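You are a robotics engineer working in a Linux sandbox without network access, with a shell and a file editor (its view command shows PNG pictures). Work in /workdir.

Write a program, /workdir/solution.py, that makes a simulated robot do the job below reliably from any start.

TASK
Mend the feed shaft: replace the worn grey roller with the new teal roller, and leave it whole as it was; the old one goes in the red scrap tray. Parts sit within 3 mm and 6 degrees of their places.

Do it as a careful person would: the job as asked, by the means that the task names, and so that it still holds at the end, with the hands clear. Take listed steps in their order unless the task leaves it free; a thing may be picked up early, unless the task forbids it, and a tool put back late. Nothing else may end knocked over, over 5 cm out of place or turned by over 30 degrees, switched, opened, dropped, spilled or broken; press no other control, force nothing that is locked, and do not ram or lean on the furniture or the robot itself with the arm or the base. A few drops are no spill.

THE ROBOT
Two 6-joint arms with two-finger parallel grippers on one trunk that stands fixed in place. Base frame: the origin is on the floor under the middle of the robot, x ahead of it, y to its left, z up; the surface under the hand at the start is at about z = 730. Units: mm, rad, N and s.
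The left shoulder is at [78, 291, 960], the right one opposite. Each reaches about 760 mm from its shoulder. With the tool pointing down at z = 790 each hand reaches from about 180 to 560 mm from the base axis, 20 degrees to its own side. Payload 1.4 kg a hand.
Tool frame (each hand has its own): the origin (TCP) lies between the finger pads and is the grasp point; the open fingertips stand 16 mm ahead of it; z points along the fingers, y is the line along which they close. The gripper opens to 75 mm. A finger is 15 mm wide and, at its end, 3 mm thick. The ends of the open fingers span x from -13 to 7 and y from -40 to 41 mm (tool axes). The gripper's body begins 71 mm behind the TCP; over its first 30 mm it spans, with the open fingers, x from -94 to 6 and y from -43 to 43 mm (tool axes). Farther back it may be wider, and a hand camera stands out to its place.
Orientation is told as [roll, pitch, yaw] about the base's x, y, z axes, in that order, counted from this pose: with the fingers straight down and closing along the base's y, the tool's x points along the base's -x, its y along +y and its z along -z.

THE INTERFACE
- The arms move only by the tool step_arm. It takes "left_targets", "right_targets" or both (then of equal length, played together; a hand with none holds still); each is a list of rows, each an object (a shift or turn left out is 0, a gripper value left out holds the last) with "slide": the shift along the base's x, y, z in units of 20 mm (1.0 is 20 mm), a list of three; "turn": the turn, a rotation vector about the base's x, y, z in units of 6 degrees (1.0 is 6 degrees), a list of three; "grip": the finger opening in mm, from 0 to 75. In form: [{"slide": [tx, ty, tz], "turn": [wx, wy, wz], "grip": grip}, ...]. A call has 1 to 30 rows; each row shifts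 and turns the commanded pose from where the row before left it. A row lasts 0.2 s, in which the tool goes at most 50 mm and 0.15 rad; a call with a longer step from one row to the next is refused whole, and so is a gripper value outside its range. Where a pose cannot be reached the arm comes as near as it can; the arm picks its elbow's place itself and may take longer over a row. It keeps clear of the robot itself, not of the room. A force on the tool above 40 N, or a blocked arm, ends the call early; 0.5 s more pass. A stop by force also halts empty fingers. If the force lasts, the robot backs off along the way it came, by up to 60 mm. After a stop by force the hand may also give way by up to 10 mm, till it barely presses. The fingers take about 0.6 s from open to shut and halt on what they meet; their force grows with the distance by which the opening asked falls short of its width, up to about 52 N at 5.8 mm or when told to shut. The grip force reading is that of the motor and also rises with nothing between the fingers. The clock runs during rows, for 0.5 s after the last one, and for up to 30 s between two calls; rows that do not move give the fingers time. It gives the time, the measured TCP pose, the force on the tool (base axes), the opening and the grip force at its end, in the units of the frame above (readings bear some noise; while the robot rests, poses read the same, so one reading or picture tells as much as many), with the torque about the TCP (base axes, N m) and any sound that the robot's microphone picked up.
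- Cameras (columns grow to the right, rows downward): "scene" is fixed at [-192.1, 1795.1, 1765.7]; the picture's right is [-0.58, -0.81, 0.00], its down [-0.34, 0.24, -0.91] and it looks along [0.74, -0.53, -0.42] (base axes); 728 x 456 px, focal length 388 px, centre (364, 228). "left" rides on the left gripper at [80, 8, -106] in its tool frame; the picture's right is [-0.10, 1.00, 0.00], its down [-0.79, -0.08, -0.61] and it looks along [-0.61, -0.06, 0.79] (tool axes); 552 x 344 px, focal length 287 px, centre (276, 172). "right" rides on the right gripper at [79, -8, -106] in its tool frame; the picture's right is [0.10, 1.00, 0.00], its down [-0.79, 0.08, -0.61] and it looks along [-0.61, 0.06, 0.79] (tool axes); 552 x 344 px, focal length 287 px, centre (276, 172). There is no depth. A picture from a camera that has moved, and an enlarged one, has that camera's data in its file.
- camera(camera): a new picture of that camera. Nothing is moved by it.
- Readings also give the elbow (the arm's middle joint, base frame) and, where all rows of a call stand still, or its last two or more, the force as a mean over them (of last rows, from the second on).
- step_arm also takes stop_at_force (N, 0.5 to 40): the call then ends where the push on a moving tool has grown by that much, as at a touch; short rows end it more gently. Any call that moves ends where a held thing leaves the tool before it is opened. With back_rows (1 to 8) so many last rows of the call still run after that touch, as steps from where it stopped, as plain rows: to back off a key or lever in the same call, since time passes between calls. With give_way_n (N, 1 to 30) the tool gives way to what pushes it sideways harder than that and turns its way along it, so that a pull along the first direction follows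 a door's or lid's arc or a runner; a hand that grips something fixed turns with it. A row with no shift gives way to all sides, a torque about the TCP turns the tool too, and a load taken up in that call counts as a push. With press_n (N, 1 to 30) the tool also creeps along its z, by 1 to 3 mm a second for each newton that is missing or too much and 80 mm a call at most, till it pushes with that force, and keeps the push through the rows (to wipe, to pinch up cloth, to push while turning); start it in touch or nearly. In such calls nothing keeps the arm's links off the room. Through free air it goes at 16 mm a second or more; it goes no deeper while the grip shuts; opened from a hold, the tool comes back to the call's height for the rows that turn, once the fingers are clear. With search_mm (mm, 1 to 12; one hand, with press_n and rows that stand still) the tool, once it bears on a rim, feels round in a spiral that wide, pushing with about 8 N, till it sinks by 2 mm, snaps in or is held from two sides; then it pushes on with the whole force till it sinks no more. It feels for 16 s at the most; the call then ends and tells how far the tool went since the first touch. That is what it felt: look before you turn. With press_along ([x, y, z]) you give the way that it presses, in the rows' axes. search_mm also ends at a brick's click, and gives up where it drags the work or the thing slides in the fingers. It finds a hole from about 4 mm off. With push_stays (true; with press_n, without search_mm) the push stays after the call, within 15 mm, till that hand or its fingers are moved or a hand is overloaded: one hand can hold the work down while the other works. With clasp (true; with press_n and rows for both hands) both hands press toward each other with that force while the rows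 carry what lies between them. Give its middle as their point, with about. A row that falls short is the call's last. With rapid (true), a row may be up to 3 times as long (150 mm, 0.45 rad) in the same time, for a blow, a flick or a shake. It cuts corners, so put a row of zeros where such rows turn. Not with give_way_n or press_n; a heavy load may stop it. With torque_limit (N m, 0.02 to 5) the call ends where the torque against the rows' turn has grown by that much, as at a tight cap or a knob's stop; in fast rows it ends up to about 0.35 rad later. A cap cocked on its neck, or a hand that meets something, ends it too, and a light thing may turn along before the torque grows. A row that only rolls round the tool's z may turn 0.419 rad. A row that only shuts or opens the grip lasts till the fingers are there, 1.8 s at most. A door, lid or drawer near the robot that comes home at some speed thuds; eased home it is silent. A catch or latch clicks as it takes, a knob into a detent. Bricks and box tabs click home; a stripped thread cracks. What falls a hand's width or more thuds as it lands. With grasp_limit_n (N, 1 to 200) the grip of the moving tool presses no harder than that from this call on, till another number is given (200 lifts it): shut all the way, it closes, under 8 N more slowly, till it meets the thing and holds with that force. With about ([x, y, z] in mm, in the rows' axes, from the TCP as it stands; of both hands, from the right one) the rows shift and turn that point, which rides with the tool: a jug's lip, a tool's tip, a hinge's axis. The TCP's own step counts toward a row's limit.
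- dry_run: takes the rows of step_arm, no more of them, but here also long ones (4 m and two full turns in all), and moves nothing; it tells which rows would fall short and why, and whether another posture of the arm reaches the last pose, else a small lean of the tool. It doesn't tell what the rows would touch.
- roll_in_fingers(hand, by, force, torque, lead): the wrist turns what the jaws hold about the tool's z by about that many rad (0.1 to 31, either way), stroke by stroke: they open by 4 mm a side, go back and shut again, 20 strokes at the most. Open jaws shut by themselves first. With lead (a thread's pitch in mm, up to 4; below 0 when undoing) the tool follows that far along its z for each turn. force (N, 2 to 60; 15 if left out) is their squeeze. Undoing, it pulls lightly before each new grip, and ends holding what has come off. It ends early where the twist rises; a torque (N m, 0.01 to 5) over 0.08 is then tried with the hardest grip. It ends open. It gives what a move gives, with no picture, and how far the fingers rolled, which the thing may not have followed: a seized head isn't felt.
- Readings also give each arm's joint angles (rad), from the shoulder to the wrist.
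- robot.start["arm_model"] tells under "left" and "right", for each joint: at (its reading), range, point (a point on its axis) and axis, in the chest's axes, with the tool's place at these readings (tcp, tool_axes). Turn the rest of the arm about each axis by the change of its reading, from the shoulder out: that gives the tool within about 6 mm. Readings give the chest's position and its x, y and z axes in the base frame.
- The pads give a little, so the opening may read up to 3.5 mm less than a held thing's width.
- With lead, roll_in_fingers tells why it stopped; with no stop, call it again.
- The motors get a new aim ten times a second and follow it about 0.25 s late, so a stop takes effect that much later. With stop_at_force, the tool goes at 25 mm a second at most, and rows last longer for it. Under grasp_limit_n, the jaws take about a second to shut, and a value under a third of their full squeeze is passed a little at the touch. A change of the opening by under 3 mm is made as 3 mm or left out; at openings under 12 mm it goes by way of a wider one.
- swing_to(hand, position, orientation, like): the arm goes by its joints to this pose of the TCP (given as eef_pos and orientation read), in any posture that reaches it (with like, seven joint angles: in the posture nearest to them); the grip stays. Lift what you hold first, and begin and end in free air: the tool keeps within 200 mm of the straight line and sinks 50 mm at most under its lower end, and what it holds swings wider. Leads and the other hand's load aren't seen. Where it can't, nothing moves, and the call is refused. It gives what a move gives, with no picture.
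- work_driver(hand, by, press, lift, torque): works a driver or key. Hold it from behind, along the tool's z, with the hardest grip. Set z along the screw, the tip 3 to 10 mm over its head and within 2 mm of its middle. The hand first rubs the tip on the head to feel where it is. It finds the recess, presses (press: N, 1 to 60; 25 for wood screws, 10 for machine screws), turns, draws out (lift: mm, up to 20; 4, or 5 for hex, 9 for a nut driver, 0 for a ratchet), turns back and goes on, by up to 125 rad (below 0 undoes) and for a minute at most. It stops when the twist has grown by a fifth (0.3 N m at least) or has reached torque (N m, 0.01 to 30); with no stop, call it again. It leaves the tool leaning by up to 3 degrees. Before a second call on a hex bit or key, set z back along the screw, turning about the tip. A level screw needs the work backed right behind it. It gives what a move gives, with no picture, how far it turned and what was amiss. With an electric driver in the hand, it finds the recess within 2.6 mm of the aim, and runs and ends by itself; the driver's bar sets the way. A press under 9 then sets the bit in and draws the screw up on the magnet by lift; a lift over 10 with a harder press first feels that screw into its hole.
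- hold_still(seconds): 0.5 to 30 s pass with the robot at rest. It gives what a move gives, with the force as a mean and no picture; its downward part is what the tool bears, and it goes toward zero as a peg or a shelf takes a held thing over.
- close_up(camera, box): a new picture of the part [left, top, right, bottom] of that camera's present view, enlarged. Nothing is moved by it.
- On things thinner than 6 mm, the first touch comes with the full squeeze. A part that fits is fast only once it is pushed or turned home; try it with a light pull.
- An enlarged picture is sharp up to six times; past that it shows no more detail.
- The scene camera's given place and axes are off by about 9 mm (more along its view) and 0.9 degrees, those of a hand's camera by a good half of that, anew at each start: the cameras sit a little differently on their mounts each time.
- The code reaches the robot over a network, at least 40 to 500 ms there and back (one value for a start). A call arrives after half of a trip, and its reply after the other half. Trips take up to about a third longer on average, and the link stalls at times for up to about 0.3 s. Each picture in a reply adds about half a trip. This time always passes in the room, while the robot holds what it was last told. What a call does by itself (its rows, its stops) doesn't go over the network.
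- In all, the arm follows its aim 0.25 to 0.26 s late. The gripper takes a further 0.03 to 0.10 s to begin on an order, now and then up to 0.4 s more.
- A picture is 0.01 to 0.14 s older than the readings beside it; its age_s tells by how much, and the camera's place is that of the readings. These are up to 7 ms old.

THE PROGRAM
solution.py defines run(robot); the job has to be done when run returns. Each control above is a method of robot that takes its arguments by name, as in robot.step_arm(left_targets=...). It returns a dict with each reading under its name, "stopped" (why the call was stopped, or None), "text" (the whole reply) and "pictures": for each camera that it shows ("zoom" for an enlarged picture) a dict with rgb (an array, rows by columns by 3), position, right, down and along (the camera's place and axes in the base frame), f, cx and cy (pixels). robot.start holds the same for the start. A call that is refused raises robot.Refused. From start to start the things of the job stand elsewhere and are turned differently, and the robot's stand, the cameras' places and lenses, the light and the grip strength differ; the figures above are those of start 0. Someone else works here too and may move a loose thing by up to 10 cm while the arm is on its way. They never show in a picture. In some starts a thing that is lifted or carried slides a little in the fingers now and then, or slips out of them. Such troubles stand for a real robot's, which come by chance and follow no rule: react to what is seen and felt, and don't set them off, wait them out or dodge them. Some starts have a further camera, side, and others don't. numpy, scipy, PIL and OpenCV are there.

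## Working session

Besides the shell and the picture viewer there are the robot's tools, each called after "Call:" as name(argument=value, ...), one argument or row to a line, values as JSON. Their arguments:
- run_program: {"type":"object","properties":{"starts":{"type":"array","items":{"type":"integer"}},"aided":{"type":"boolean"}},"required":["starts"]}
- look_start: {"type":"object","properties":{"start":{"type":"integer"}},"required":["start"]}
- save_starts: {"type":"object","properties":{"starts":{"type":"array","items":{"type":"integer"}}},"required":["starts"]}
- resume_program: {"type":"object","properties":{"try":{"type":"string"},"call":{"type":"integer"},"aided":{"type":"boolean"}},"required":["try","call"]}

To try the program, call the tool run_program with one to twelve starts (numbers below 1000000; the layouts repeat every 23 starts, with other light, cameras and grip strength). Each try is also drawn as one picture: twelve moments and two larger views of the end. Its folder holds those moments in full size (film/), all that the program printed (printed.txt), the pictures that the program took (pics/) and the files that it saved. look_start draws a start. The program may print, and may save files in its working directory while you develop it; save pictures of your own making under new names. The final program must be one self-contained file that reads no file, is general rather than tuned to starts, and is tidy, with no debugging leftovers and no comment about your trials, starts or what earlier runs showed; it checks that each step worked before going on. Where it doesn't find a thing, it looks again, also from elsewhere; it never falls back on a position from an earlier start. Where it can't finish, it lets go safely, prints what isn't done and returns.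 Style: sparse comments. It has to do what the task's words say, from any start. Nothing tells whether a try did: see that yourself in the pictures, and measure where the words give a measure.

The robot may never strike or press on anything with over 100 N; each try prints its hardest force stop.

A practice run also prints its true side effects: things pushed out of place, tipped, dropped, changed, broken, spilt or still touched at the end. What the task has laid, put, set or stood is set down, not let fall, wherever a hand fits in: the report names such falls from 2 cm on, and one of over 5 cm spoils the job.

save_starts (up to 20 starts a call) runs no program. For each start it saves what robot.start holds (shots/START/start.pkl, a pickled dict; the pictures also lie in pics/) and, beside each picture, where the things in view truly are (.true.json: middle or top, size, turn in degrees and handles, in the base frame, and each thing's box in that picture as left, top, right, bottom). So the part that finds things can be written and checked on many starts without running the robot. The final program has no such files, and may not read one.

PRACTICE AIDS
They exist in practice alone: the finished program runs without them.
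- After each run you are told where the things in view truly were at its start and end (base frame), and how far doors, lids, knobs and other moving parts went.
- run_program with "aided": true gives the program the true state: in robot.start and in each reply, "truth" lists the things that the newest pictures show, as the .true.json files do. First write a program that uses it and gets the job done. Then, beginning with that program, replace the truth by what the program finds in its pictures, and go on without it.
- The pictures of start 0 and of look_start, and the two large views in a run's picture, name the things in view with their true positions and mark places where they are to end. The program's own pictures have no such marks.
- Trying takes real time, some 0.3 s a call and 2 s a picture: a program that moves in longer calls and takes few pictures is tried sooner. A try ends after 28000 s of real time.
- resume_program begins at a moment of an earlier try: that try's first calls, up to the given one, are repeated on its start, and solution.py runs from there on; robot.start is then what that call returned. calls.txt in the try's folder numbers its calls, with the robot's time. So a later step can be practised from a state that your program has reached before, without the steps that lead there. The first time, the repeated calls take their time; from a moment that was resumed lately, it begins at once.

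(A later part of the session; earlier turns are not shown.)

```bash
cd /workdir && ls -la . src runs && cat build.sh && wc -l src/*.py devlib.py
```

```text
.:
total 156
drwxr-xr-x  8 agent agent  4096 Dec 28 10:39 .
drwxr-xr-x 22 root  root   4096 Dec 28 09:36 ..
-rwxr-xr-x  1 agent agent   369 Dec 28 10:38 build.sh
-rw-r--r--  1 agent agent  3659 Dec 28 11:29 devlib.py
-rw-r--r--  1 agent agent  3954 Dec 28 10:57 exp.py
-rw-r--r--  1 agent agent  2834 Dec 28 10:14 explib.py
-rw-r--r--  1 agent agent  1324 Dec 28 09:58 kin.py
-rw-r--r--  1 agent agent 42669 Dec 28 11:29 lib.py
-rw-r--r--  1 agent agent   663 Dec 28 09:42 mont.py
drwxr-xr-x  2 agent agent  4096 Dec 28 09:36 pics
drwxr-xr-x 26 agent agent  4096 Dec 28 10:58 runs
drwxr-xr-x 25 agent agent  4096 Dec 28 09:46 shots
-rw-r--r--  1 agent agent 42669 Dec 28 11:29 solution.py
drwxr-xr-x  2 agent agent  4096 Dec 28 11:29 src
drwxr-xr-x  3 agent agent  4096 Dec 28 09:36 start0
drwxr-xr-x  2 agent agent  4096 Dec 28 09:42 v
-rw-r--r--  1 agent agent  7744 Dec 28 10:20 vis0.py

runs:
total 104
drwxr-xr-x 26 agent agent 4096 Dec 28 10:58 .
drwxr-xr-x  8 agent agent 4096 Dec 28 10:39 ..
drwxr-xr-x  4 agent agent 4096 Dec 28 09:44 002_start0
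drwxr-xr-x  4 agent agent 4096 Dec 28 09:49 004_start0
drwxr-xr-x  4 agent agent 4096 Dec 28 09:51 005_start0
drwxr-xr-x  4 agent agent 4096 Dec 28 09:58 006_start0
drwxr-xr-x  4 agent agent 4096 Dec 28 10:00 007_start0
drwxr-xr-x  4 agent agent 4096 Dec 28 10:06 008_start0
drwxr-xr-x  4 agent agent 4096 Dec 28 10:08 009_start1
drwxr-xr-x  4 agent agent 4096 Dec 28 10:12 010_start1
drwxr-xr-x  4 agent agent 4096 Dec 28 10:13 010_start16
drwxr-xr-x  4 agent agent 4096 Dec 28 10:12 010_start3
drwxr-xr-x  4 agent agent 4096 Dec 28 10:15 011_start0
drwxr-xr-x  4 agent agent 4096 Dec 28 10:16 011_start13
drwxr-xr-x  4 agent agent 4096 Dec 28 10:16 011_start2
drwxr-xr-x  4 agent agent 4096 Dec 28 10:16 011_start4
drwxr-xr-x  4 agent agent 4096 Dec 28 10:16 011_start7
drwxr-xr-x  4 agent agent 4096 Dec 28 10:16 011_start9
drwxr-xr-x  4 agent agent 4096 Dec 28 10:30 012_start0
drwxr-xr-x  4 agent agent 4096 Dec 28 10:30 012_start1
drwxr-xr-x  4 agent agent 4096 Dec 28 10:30 012_start3
drwxr-xr-x  4 agent agent 4096 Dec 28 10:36 013_start0
drwxr-xr-x  4 agent agent 4096 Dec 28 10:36 013_start3
drwxr-xr-x  4 agent agent 4096 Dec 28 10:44 014_start0
drwxr-xr-x  4 agent agent 4096 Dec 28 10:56 015_start0
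drwxr-xr-x  4 agent agent 4096 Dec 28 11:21 016_start0

src:
total 56
drwxr-xr-x 2 agent agent  4096 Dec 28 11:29 .
drwxr-xr-x 8 agent agent  4096 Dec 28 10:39 ..
-rw-r--r-- 1 agent agent  4619 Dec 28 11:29 a_base.py
-rw-r--r-- 1 agent agent  8068 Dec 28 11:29 b_shapes.py
-rw-r--r-- 1 agent agent 14683 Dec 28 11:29 c_sight.py
-rw-r--r-- 1 agent agent  7793 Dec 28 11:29 d_hand.py
-rw-r--r-- 1 agent agent  7500 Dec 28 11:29 e_cell.py
#!/bin/bash
# usage: build.sh [extra files appended]
cd /workdir
python3 - "$@" <<'PY'
import sys,glob
parts=[open(f).read().strip('\n') for f in sorted(glob.glob('src/*.py'))]
open('lib.py','w').write('\n\n\n'.join(parts)+'\n')
open('solution.py','w').write('\n\n\n'.join(parts+[open(f).read().strip('\n') for f in sys.argv[1:]])+'\n')
PY
python3 -c "import solution"
  145 src/a_base.py
  175 src/b_shapes.py
  279 src/c_sight.py
  155 src/d_hand.py
  150 src/e_cell.py
   94 devlib.py
  998 total
```

```bash
cd /workdir && cat src/a_base.py src/b_shapes.py
```

```text
"""Replace the worn roller of the feed shaft and put the shaft together again.

World frame: the robot's base frame, with each arm's joint errors calibrated out by sight.
A part's frame has its origin at the middle of its lower end, z along its axis and x toward its flat.
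"""
from collections import namedtuple
from dataclasses import dataclass
from functools import cached_property, lru_cache, partial
from itertools import combinations, product

import cv2
import numpy as np
from scipy.optimize import least_squares
from scipy.spatial import ConvexHull, KDTree
from scipy.spatial.transform import Rotation

TABLE = 730.0
UP = np.array([0.0, 0.0, 1.0])
JOINTS = [0, 1, 3, 4, 5, 6]
JOINT_STIFFNESS = np.array([300, 300, 300, 22, 22, 22.0])  # N m / rad
rad = np.radians


class Trouble(Exception):
    pass


def norm(v):
    return np.linalg.norm(v, axis=-1)


def unit(v):
    return v / np.maximum(norm(v), 1e-9)[..., None]


def wrap(angle):
    return (angle + np.pi) % (2 * np.pi) - np.pi


def heading(angle):
    return np.array([np.cos(angle), np.sin(angle), 0.0])


def bearing(v):
    return np.arctan2(v[1], v[0])


def spin(vector):
    return cv2.Rodrigues(np.asarray(vector, float))[0]


def spin_of(matrix):
    return Rotation.from_matrix(matrix).as_rotvec()


def swing(a, b):
    """The smallest rotation that takes direction a to direction b."""
    axis = np.cross(a, b)
    return spin(unit(axis) * np.arctan2(norm(axis), a @ b))


def attitude(yaw, pitch, roll=0.0):
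    """Tool axes with the fingers leaning from straight down toward yaw, then rolled about themselves."""
    return spin(UP * yaw) @ spin([0, -pitch, 0]) @ np.diag([-1.0, 1, -1]) @ spin(UP * roll)


class Pose:
    def __init__(self, p=(0, 0, 0), R=np.eye(3)):
        self.p, self.R = np.array(p, float), np.array(R, float)

    def __call__(self, points):
        return np.asarray(points, float) @ self.R.T + self.p

    def __mul__(self, other):
        return Pose(self(other.p), self.R @ other.R)

    def __add__(self, shift):
        return Pose(self.p + shift, self.R)

    @property
    def inv(self):
        return Pose(-self.p @ self.R, self.R.T)

    @property
    def axis(self):
        return self.R[:, 2]

    @property
    def yaw(self):
        return bearing(swing(self.axis, UP) @ self.R[:, 0])

    def nudged(self, x):
        """Shifted by x[:3] and turned by x[3:], both in its own axes."""
        return self * Pose(x[:3], spin(x[3:]))

    def toward(self, other, share):
        return Pose(self.p + share * (other.p - self.p), spin(share * spin_of(other.R @ self.R.T)) @ self.R)


def upright(p, yaw=0.0):
    return Pose(p, spin(UP * yaw))


class Arm:
    def __init__(self, model, chest):
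        self.at = np.array(model["at"])[JOINTS]
        self.low, self.high = np.array(model["range"])[JOINTS].T
        self.points = chest(model["point"])[JOINTS]
        self.axes = unit(np.array(model["axis"])[JOINTS] @ chest.R.T)
        self.tool = chest * Pose(model["tcp"], Rotation.from_matrix(np.array(model["tool_axes"]).T).as_matrix())

    def forward(self, q):
        """The tool's pose and its Jacobian."""
        link, points, axes = Pose(), [], []
        for point, axis, angle in zip(self.points, self.axes, q - self.at):
            points.append(link(point))
            axes.append(link.R @ axis)
            turn = spin(axis * angle)
            link = link * Pose(point - turn @ point, turn)
        tool = link * self.tool
        return tool, np.hstack([np.cross(axes, tool.p - points), axes]).T

    def inverse(self, goal):
        """Joint angles for a pose, and by how much they miss it."""
        q = self.at.copy()
        q[0] += self.axes[0][2] * wrap(bearing(goal.p - self.points[0]) - bearing(self.points[3] - self.points[0]))
        q[3:] = 0.7, np.pi / 2, 0
        weight = np.array([1, 1, 1, 200, 200, 200])
        for _ in range(30):
            tool, jacobian = self.forward(q)
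            miss = weight * np.r_[goal.p - tool.p, spin_of(goal.R @ tool.R.T)]
            if norm(miss) < 0.02:
                break
            jacobian = jacobian * weight[:, None]
            step = np.linalg.solve(jacobian.T @ jacobian + 20 * np.eye(6), jacobian.T @ miss)
            q = np.clip(q + step * min(1, 0.5 / np.abs(step).max()), self.low, self.high)
        return q, norm(miss)

    def reaches(self, goal, margin=0.1):
        q, miss = self.inverse(goal)
        wrist = goal.p - 210 * goal.axis
        off_trunk = wrist[0] > 215 or abs(wrist[1]) > 290
        return off_trunk and miss < 1 and min((q - self.low).min(), (self.high - q).min()) > margin


# edges names the outlines to rely on: s sides, b bottom, t top, n near top rim, c corners of the flat, o a bore's mouth
Solid = namedtuple("Solid", "radius low high edges colour bevels flat", defaults=(None, (0, 0), np.inf))
ROUND_BORE, KEYED_BORE = Solid(4.3, 0, 0, "o"), Solid(4.3, 0, 0, "o", flat=3.3)


@dataclass(eq=False)
class Part:
    name: str
    solids: list
    seat: float  # height of its lower end above the table when on the shaft
    hold: float  # height of the fingertips on it
    pitch: float = rad(30)

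    def __post_init__(self):
        self.body = self.solids[0]
        self.length = self.solids[-1].high
        self.keyed = np.isfinite(self.solids[-1].flat)


def bored(solids, bore):
    return solids + [bore._replace(low=solids[-1].high, high=solids[-1].high)]


def roller(name, colour):
    solids = [Solid(18, 0.5, 29.5, "sbtnc", colour, flat=10), Solid(8.4, 29.5, 30, "t", None, (0, 0.4))]
    return Part(name, bored(solids, KEYED_BORE), 30, 12, rad(36))


WORN, NEW = roller("worn grey roller", "grey"), roller("new teal roller", "teal")
SPACER = Part("spacer", bored([Solid(7.5, 0, 16, "sbt", "yellow", (0.3, 0.5))], ROUND_BORE), 60, 4)
FEED = Part("feed roller", bored([Solid(12, 0.7, 25.3, "sbt", "black", (0.9, 0.9)),
                                  Solid(8, 25.3, 26, "tn", None, (0, 0.4))], ROUND_BORE), 76, 8)
GEAR = Part("gear", bored([Solid(16.9, 0, 8, "s"), Solid(8, 8, 14, "stn", "grey", (0, 0.4))], KEYED_BORE),
            102, 1.5)
CAP = Part("cap", [Solid(8.5, 0, 14, "sbt", "blue", (0.3, 2))], 117, 3)

BASE_TOP, SHAFT_TOP = 18.0, 124.0
STAND = [Solid(45, 2, BASE_TOP, "st", "dark", (0, 2.5)), Solid(11, BASE_TOP, 20, ""), Solid(7.5, 20, 30, "")]

# a finger's corners as (x, thickness, z) in tool axes
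FINGER_EDGES = [[(5.3, 0, 16), (-5.4, 0, 16), (-19.5, 0, -0.6), (-34.3, 0, -26.2)],
                [(5.3, 0, 16), (5.7, 2.66, 16), (5.85, 7.57, -11.5), (5.8, 19.1, -38.6)]]
FINGER_BLOCKS = [[(6, 3, 16), (-6, 3, 16), (-20, 5, 0), (6, 8, -12), (-38, 14, -27), (6, 15, -27)],
                 [(-38, 14, -27), (6, 15, -27), (-95, 20, -49), (6, 38, -52), (-95, 38, -60)]]
TIP = np.array([5.5, 0, 16])
CAMERA = np.array([80, 0, -106])
CAMERA_BLOCK = [(x, y, z) for x, z in ((0, -100), (0, -130), (96, -88), (96, -124)) for y in (-24, 24)]
PALM = [(x, y, z) for x in (-95, 8) for y in (-75, 75) for z in (-100, -54)]


def assembly(parts):
    """The stand with these parts on its shaft."""
    solids = [s._replace(low=s.low + part.seat, high=s.high + part.seat)
              for part in parts for s in part.solids if s.edges != "o"]
    bare = solids[-1].high if solids else STAND[-1].high
    return STAND + solids + [Solid(4, bare, SHAFT_TOP - 1.5, "st", flat=3)] * (bare < SHAFT_TOP)


def section(solid):
    """Points round a solid's cross-section and the outward normals there."""
    corner = np.arccos(min(solid.flat / solid.radius, 1))
    angle = np.linspace(corner, 2 * np.pi - corner, 180)
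    normals = np.c_[np.cos(angle), np.sin(angle), 0 * angle]
    rim = solid.radius * normals
    if corner:
        rim = np.vstack([rim, np.linspace(rim[-1], rim[0], 70)])
        normals = np.vstack([normals, np.tile([1.0, 0, 0], (70, 1))])
    return rim, normals


def covered(points, eye, solid):
    way = eye - points
    ends = (np.array([[solid.low + 0.3], [solid.high - 0.3]]) - points[:, 2]) / (way[:, 2] + 1e-9)
    first, last = np.maximum(ends.min(0), 0), ends.max(0)
    nearest = -(points * way)[:, :2].sum(1) / (way[:, :2] ** 2).sum(1)
    at = points + np.clip(nearest, first, np.maximum(first, last))[:, None] * way
    return (last > first) & (norm(at[:, :2]) < solid.radius + 0.5)


def solid_edges(solid, eye, step):
    rim, normals = section(solid)
    along = np.cross(UP, normals)
    ahead = ((eye - rim) * normals).sum(1)
    facing = ahead > 0
    turning = facing != np.roll(facing, 1)
    usable = np.arange(len(rim)) % max(1, round(step * 29 / solid.radius)) == 0
    if solid.edges == "o":
        usable &= eye[2] - solid.high > 0.2 * norm(eye)
        key = norm(rim) < solid.radius - 0.01
        mouth, sunk = usable & ~key, usable & (key | (eye[2] - solid.high > ahead))
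        points = np.vstack([(rim + 0.7 * normals)[mouth], (rim - 0.7 * UP)[sunk]]) + solid.high * UP
        return points, np.vstack([along[mouth], along[sunk]])
    usable &= ~np.any([np.roll(turning, shift) for shift in range(-4, 4)], 0)
    lines = turning & ("s" in solid.edges)
    if "c" in solid.edges:
        lines[[0, 180]] |= facing[[0, 180]]
    low, high = solid.low + solid.bevels[0] + 0.7, solid.high - solid.bevels[1] - 0.7
    points = [(rim[lines, None] + np.arange(low, high, step)[:, None] * UP).reshape(-1, 3)]
    tangents = [np.tile(UP, (len(points[0]), 1))]
    for mark, height, sign, bevel in zip("bt", (solid.low, solid.high), (-1, 1), solid.bevels):
        above = sign * (eye[2] - height)
        keep = (facing != (above > 0)) & (mark in solid.edges)
        keep = usable & (keep | facing & (above > 0) & (mark == "t") & ("n" in solid.edges))
        inner = ((ahead + above > 0) != (above > 0))[:, None]
        points.append((rim + height * UP - bevel * np.where(inner, normals, sign * UP))[keep])
        tangents.append(along[keep])
    return np.vstack(points), np.vstack(tangents)


def in_sight(points, eye, solid, solids):
    """Which points of one solid the others leave visible."""
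    others = [other for other in solids if other is not solid and "o" not in (solid.edges, other.edges)]
    return ~np.any([covered(points, eye, other) for other in others] + [np.zeros(len(points), bool)], 0)


def outline(solids, eye, step):
    """Points on the visible edges of stacked cylinders, and the tangents there."""
    points, tangents = [], []
    for solid in solids:
        marks, along = solid_edges(solid, eye, step)
        seen = in_sight(marks, eye, solid, solids)
        points.append(marks[seen])
        tangents.append(along[seen])
    return np.vstack(points), np.vstack(tangents)


def patches(solids, eye):
    """For each coloured solid, its colour and visible points on its surface."""
    for solid in solids:
        if solid.colour:
            radius = min(solid.radius, solid.flat)
            ring = radius * np.array([heading(bearing(eye) + a) for a in (-0.6, 0, 0.6, -1.6, 1.6)])
            points = np.vstack([ring[:3] + UP * (solid.low + k * (solid.high - solid.low)) for k in (0.3, 0.7)]
                               + [0.85 * ring + UP * solid.high])
            points = points[in_sight(points, eye, solid, solids)]
            if len(points):
                yield solid.colour, points


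def finger_outline(gap, eye, step):
    points, tangents = [], []
    for side in (-1, 1):
        for corners in FINGER_EDGES[int(side * eye[1] > gap / 2 - 8):]:
            corners = (np.array(corners) + [0, gap / 2, 0]) * [1, side, 1]
            for a, b in zip(corners, corners[1:]):
                share = np.linspace(0.15, 0.85, 2 + int(norm(b - a) / 3))[:, None]
                points.append(a + share * (b - a))
                tangents.append(unit(b - a) + 0 * share)
    return np.vstack(points), np.vstack(tangents)


def gripper_corners(gap):
    blocks = [np.array(PALM), np.array(CAMERA_BLOCK)]
    for block in map(np.array, FINGER_BLOCKS):
        block = np.vstack([block, block * [1, 0, 1]]) + [0, gap / 2, 0]
        blocks += [block, block * [1, -1, 1]]
    return blocks


def gripper_blocks(pose, gap):
    """The gripper as convex blocks, each given by its bounding planes."""
    return [ConvexHull(pose(block)).equations for block in gripper_corners(gap)]


@lru_cache(None)
def gripper_points(gap):
    points = [a + share * (b - a) for block in gripper_corners(gap) for a, b in combinations(block, 2)
              for share in np.linspace(0, 1, 2 + int(norm(b - a) / 15))]
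    return np.array(points)


def tip_at(point, yaw, pitch):
    """The tool pose that puts the lowest corners of the fingers on either side of a point."""
    axes = attitude(yaw, pitch)
    return Pose(point - axes @ TIP, axes)
```

```bash
cd /workdir && cat src/c_sight.py
```

```text
HUES = {"red": (3, 12, 0.6), "yellow": (39, 14, 0.56), "teal": (168, 25, 0.35), "blue": (225, 18, 0.45)}


class View:
    """A picture with the place of its camera and the grippers that may hide things in it."""

    def __init__(self, picture, camera, blocks=()):
        self.rgb = picture["rgb"].astype(np.float32)
        self.size = np.array(self.rgb.shape[1::-1])
        self.focal = picture["f"]
        self.centre = np.array([picture["cx"], picture["cy"]]) - 0.5
        self.camera, self.blocks = camera, blocks
        self.smooth = cv2.GaussianBlur(self.rgb, (0, 0), 0.8)

    def project(self, points):
        local = (points - self.camera.p) @ self.camera.R
        return self.centre + self.focal * local[..., :2] / np.maximum(local[..., 2:], 1)

    def ray(self, pixels):
        flat = (np.asarray(pixels, float) - self.centre) / self.focal
        return unit(np.concatenate([flat, np.ones_like(flat[..., :1])], -1) @ self.camera.R.T)

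    def at_height(self, pixels, height):
        ray = self.ray(pixels)
        return self.camera.p + ray * (height - self.camera.p[2]) / np.minimum(ray[..., 2:], -1e-3)

    def grain(self, point):
        """Millimetres to a pixel at a point."""
        return (point - self.camera.p) @ self.camera.axis / self.focal

    def shows(self, points, margin=0.4):
        pixels = self.project(points)
        seen = ((pixels > 3) & (pixels < self.size - 4)).all(-1)
        for planes in self.blocks:
            near = planes[:, :3] @ self.camera.p + planes[:, 3] - margin
            far = points @ planes[:, :3].T + planes[:, 3] - margin
            cross = near / (near - far + 1e-9)
            enter, leave = np.where(far < near, cross, 0).max(-1), np.where(far > near, cross, 1).min(-1)
            seen &= np.maximum(enter, 0) >= np.minimum(leave, 1)
        return seen

    def sample(self, image, pixels):
        rows = pixels.reshape(len(pixels), -1, 2).astype(np.float32)
        values = cv2.remap(image, rows, None, cv2.INTER_LINEAR, borderMode=cv2.BORDER_REPLICATE)
        return values.reshape(pixels.shape[:-1] + image.shape[2:])

    @cached_property
    def light(self):
        return 255 * (self.smooth / 255) ** 1.8

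    @cached_property
    def slopes(self):
        """Edge strength from 0 to 1 across each of eight directions."""
        image = cv2.GaussianBlur(16 * np.sqrt(self.rgb + 5), (0, 0), 1.5)
        dx, dy = cv2.Sobel(image, -1, 1, 0) / 8, cv2.Sobel(image, -1, 0, 1) / 8
        across = np.array([norm(dx * np.cos(a) + dy * np.sin(a)) for a in np.arange(8) * np.pi / 8])
        strength = np.maximum(across - np.roll(across, 4, 0), 0)
        return np.pad(strength / (strength + 5), ((0, 0), (1, 1), (1, 1)))

    @cached_property
    def colours(self):
        hue, strength, value = cv2.split(cv2.cvtColor(self.smooth, cv2.COLOR_RGB2HSV))
        masks = {name: (np.abs((hue - middle + 180) % 360 - 180) < width) & (strength > least) & (value > 18)
                 for name, (middle, width, least) in HUES.items()}
        bright = np.percentile(value, 85)
        masks.update(black=value < 12 + 0.2 * bright, grey=strength < 0.4,
                     dark=(value < 25 + 0.5 * bright) & ((strength < 0.3) | (np.abs(hue - 225) < 50)))
        return {name: mask.astype(np.float32) for name, mask in masks.items()}

    def normals(self, points, tangents):
        return unit(self.project(points + 0.1 * tangents) - self.project(points))[:, ::-1] * [-1, 1]

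    def edges(self, points, tangents, reach):
        """Where the picture's edges lie next to predicted ones: pixels, normals and how clear they are."""
        pixels, normals = self.project(points), self.normals(points, tangents)
        steps = np.arange(-reach - 1, reach + 1.01, 0.5)
        line = pixels[:, None] + steps[:, None] * normals[:, None]
        beside = 2 * normals[:, None, ::-1] * [-1, 1]
        light = sum(self.sample(self.light, line + k * beside) for k in (-1, 0, 1)) / 3
        slope, steps = norm(light[:, 2:] - light[:, :-2]), steps[1:-1]
        best = np.argmax(slope * np.exp(-0.8 * (steps / reach) ** 2), 1).clip(1, len(steps) - 2)
        before, peak, after = (slope[np.arange(len(best)), best + k] for k in (-1, 0, 1))
        offset = steps[best] + 0.5 * np.clip((before - after) / np.minimum(before - 2 * peak + after, -1e-6) / 2, -1, 1)
        level = light[np.arange(len(best)), best + 1].mean(-1)
        return pixels + offset[:, None] * normals, normals, peak ** 2 / (peak ** 2 + 2 + 0.5 * level)


def seen_edges(view, shape, pose, step):
    eye = pose.inv(view.camera.p)
    points, tangents = shape(eye, step) if callable(shape) else outline(shape, eye, step)
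    seen = view.shows(pose(points))
    return points[seen], tangents[seen], seen.sum() / max(len(seen), 1)


def match(view, shape, pose, shifts):
    """How well the outline lies on the picture's edges for each shift of the pose."""
    points, tangents, _ = seen_edges(view, shape, pose, 5 * view.grain(pose.p))
    if len(points) < 6:
        return np.zeros(len(shifts))
    points = pose(points)
    normals = view.normals(points, tangents @ pose.R.T)
    way = np.round(np.arctan2(normals[:, 1], normals[:, 0]) * 8 / np.pi).astype(int) % 8
    pixels = np.clip(view.project(points + shifts[:, None]) + 1.5, 0, view.size + 1).astype(int)
    return view.slopes[way, pixels[..., 1], pixels[..., 0]].mean(1)


def grid(*spans):
    """All combinations of values from -reach to reach, for each (reach, step)."""
    axes = [np.arange(-int(reach / step), int(reach / step) + 1) * step for reach, step in spans]
    return np.stack(np.meshgrid(*axes, indexing="ij"), -1).reshape(-1, len(axes))


def hunt(view, shape, pose, reach, lean=0.0, middle=0.0):
    """The best match within reach of the pose, leaning by up to lean about a point at height middle."""
    pivot = pose(UP * middle)
    sight = swing(view.camera.axis, unit(pivot - view.camera.p)) @ view.camera.R
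    step = 2 * view.grain(pivot)
    shifts = grid((reach, step), (reach, step), (min(reach, 14), 0.035 * norm(pivot - view.camera.p))) @ sight.T
    best = (-1, pose)
    for turn in grid((lean, 0.06), (0, 1), (lean, 0.03)) @ sight.T:
        leaning = Pose(pivot, spin(turn) @ pose.R) * Pose(-UP * middle)
        scores = match(view, shape, leaning, shifts)
        if scores.max() > best[0]:
            best = scores.max(), leaning + shifts[scores.argmax()]
    return best[1]


Fit = namedtuple("Fit", "pose quality share")


def fit(views, shape, pose, spread, reaches=(6, 4, 3, 2.5), prior=None):
    """Refines a pose on the edges; spread is its doubt as (across, along, lean, turn) about the prior."""
    prior = pose if prior is None else prior
    stiffness = np.diag(1 / np.array(spread, float)[[0, 0, 1, 2, 2, 3]] ** 2)
    for reach in reaches:
        marks, shares = [], []
        for view in views:
            points, tangents, share = seen_edges(view, shape, pose, 3 * view.grain(pose.p))
            shares.append(share)
            if len(points):
                marks.append((view, points, *view.edges(pose(points), tangents @ pose.R.T, reach)))
        if not marks:
            return Fit(pose, 0.0, 0.0)
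        clear = np.concatenate([mark[4] for mark in marks])
        for _ in range(3):
            misses, slopes = [], []
            for view, points, pixels, normals, _ in marks:
                local = (view.camera.inv * pose)(points)
                pull = np.c_[normals, -(normals * local[:, :2]).sum(1) / local[:, 2]] * view.focal / local[:, 2:]
                pull = pull @ view.camera.R.T @ pose.R
                misses.append(((view.project(pose(points)) - pixels) * normals).sum(1))
                slopes.append(np.c_[pull, np.cross(points, pull)])
            miss, slope = np.concatenate(misses), np.vstack(slopes)
            weighted = slope.T * clear / (1 + (3.5 * miss / reach) ** 2) ** 2
            away = prior.inv * pose
            pose = pose.nudged(-np.linalg.solve(weighted @ slope + stiffness,
                                                weighted @ miss + stiffness @ np.r_[away.p, spin_of(away.R)]))
    return Fit(pose, np.mean((np.abs(miss) < 1) & (clear > 0.3)), max(shares))


def colour_share(view, solids, pose, shifts=np.zeros((1, 3))):
    """How much of the solids shows their colours, for each shift of the pose."""
    shares = []
    for colour, points in patches(solids, pose.inv(view.camera.p)):
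        points = pose(points)
        points = points[view.shows(points)] if len(shifts) == 1 else points
        if len(points):
            shares.append(view.sample(view.colours[colour], view.project(points + shifts[:, None])).mean(1))
    return np.mean(shares, 0) if shares else np.zeros(len(shifts))


def track(view, solids, pose, reach, spread, lean=0.0):
    """The pose of a thing that is expected within reach of a pose, or None if it isn't there."""
    middle = max(solid.high for solid in solids) / 2
    found = fit([view], solids, hunt(view, solids, pose, reach, lean, middle), spread, prior=pose)
    there = found.quality > 0.4 and found.share > 0.3 and colour_share(view, solids, found.pose)[0] > 0.55
    return found.pose if there else None


def search(views, solids, centre, reach, count=4):
    """The likeliest places within reach (x, y) of centre for a thing that stands at centre's height."""
    found = []
    for view, offset in product(views, grid((reach[0] + 30, 60), (reach[1] + 30, 60), (0, 1))):
        pose = Pose(centre + offset)
        if view.grain(pose.p) < 0.1:
            continue
        step = max(1.5, 1.3 * view.grain(pose.p))
        shifts = grid((31, step), (31, step), (0, 1))
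        shifts = shifts[view.shows(pose.p + shifts + UP * solids[0].high / 2)]
        shares = colour_share(view, solids, pose, shifts) if len(shifts) > 1 else np.zeros(1)
        if shares.max() > 0.4:
            scores = shares * (0.15 + match(view, solids, pose, shifts))
            found.append((scores.max(), pose.p + shifts[scores.argmax()]))
    places = []
    for _, place in sorted(found, key=lambda item: -item[0]):
        if all(norm(place - other) > 30 for other in places):
            places.append(place)
    return places[:count]


def blob(view, colour, point):
    """The pixels of the patch of a colour that best combines size and nearness to a point."""
    mask = cv2.morphologyEx(view.colours[colour].astype(np.uint8), cv2.MORPH_OPEN, np.ones((3, 3), np.uint8))
    count, labels, stats, centres = cv2.connectedComponentsWithStats(mask)
    if count < 2:
        return None
    away = norm(centres[1:] - view.project(point)) * view.grain(point)
    return np.argwhere(labels == 1 + np.argmax(stats[1:, cv2.CC_STAT_AREA] / (1 + (away / 30) ** 2)))[:, ::-1]


def poses_by_silhouette(views, part, centre, count=8):
    """Poses, upright or not, whose silhouettes agree best with the part's coloured patches."""
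    rim = section(part.body)[0][::5]
    corners = np.vstack([rim + UP * (z - part.length / 2) for z in (part.body.low, part.body.high)])
    leans = [spin(UP * 0)] + [spin(heading(way) * lean) for lean in rad(np.arange(10, 91, 10))
                              for way in rad(np.arange(0, 360, 15))]
    turns = [spin(UP * yaw) for yaw in rad(np.arange(0, 360, 15 if part.keyed else 360))]
    axes = np.array([lean @ turn for lean in leans for turn in turns])
    ways = np.array([heading(angle)[:2] for angle in rad(np.arange(0, 360, 15))])
    for _ in range(2):
        misses, slopes = [], []
        for view in views:
            pixels = blob(view, part.body.colour, centre)
            if pixels is None:
                return []
            drawn = view.project(corners @ axes.transpose(0, 2, 1) + centre)
            misses.append(((pixels @ ways.T).max(0) - (drawn @ ways.T).max(1)) * view.grain(centre))
            slopes.append(ways @ (view.project(centre + np.eye(3)) - view.project(centre)).T * view.grain(centre))
        miss, slope = np.hstack(misses), np.vstack(slopes)
        centres = centre + miss @ np.linalg.pinv(slope).T
        order = np.argsort(np.abs(miss - (centres - centre) @ slope.T).mean(1))
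        centre = centres[order[0]]
    chosen = []
    for index in order[:400]:
        if all(np.trace(axes[index].T @ axes[other]) < 2.85 for other in chosen):
            chosen.append(index)
    return [Pose(centres[index], axes[index]) * Pose(-UP * part.length / 2) for index in chosen[:count]]


def best_turn(views, solids, poses):
    """The turn about its axis that best fits a keyed thing, given its pose in each view."""
    turns = rad(np.arange(0, 360, 5))
    scores = [sum(match(view, solids, pose * upright(UP * 0, turn), np.zeros((1, 3)))[0]
                  for view, pose in zip(views, poses)) for turn in turns]
    return turns[np.argmax(scores)]


class TableMap:
    """How far each place on the table is from anything that isn't bare table."""
    REACH, STEP = (320, 480), 4

    def __init__(self, views, stand):
        self.centre = stand.p
        shape = [2 * reach // self.STEP + 1 for reach in self.REACH]
        cells = (grid(*[(reach, self.STEP) for reach in self.REACH], (0, 1)) + stand.p).reshape(*shape, 3)
        apart = norm(cells - stand.p)
        bare, taken = np.zeros(shape), np.zeros(shape)
        column = ConvexHull(grid((28, 28), (28, 28), (70, 70)) + stand.p + 70 * UP).equations
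        for view in views:
            view.blocks = view.blocks + [column]
            seen = view.shows(cells, margin=4) & (apart > 62) & (cells[..., 2] - view.camera.p[2]
                                                                < -0.3 * norm(cells - view.camera.p))
            pixels = view.project(cells)
            logs = np.log(view.sample(view.smooth, pixels) + 12)
            tint = logs[..., ::2] - logs[..., 1:2]
            near = seen & (apart < 220) & (norm(tint) < 0.2)
            if near.sum() > 200:
                edge = view.sample(view.slopes.max(0)[1:-1, 1:-1], pixels)
                plain = (norm(tint - np.median(tint[near], 0)) < 0.15) & (edge < 0.55)
                bare, taken = bare + (seen & plain), taken + (seen & ~plain)
        free = ((bare > 1.5 * taken) | (apart <= 70)).astype(np.uint8)
        labels = cv2.connectedComponents(free, connectivity=4)[1]
        free = labels == labels[shape[0] // 2, shape[1] // 2]
        self.room = self.STEP * cv2.distanceTransform(np.pad(free, 1).astype(np.uint8), cv2.DIST_L2, 5)[1:-1, 1:-1]

    def room_at(self, points):
        index = np.round(((points - self.centre)[..., :2] + self.REACH) / self.STEP).astype(int)
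        index = np.clip(index, 0, np.array(self.room.shape) - 1)
        return self.room[index[..., 0], index[..., 1]]
```

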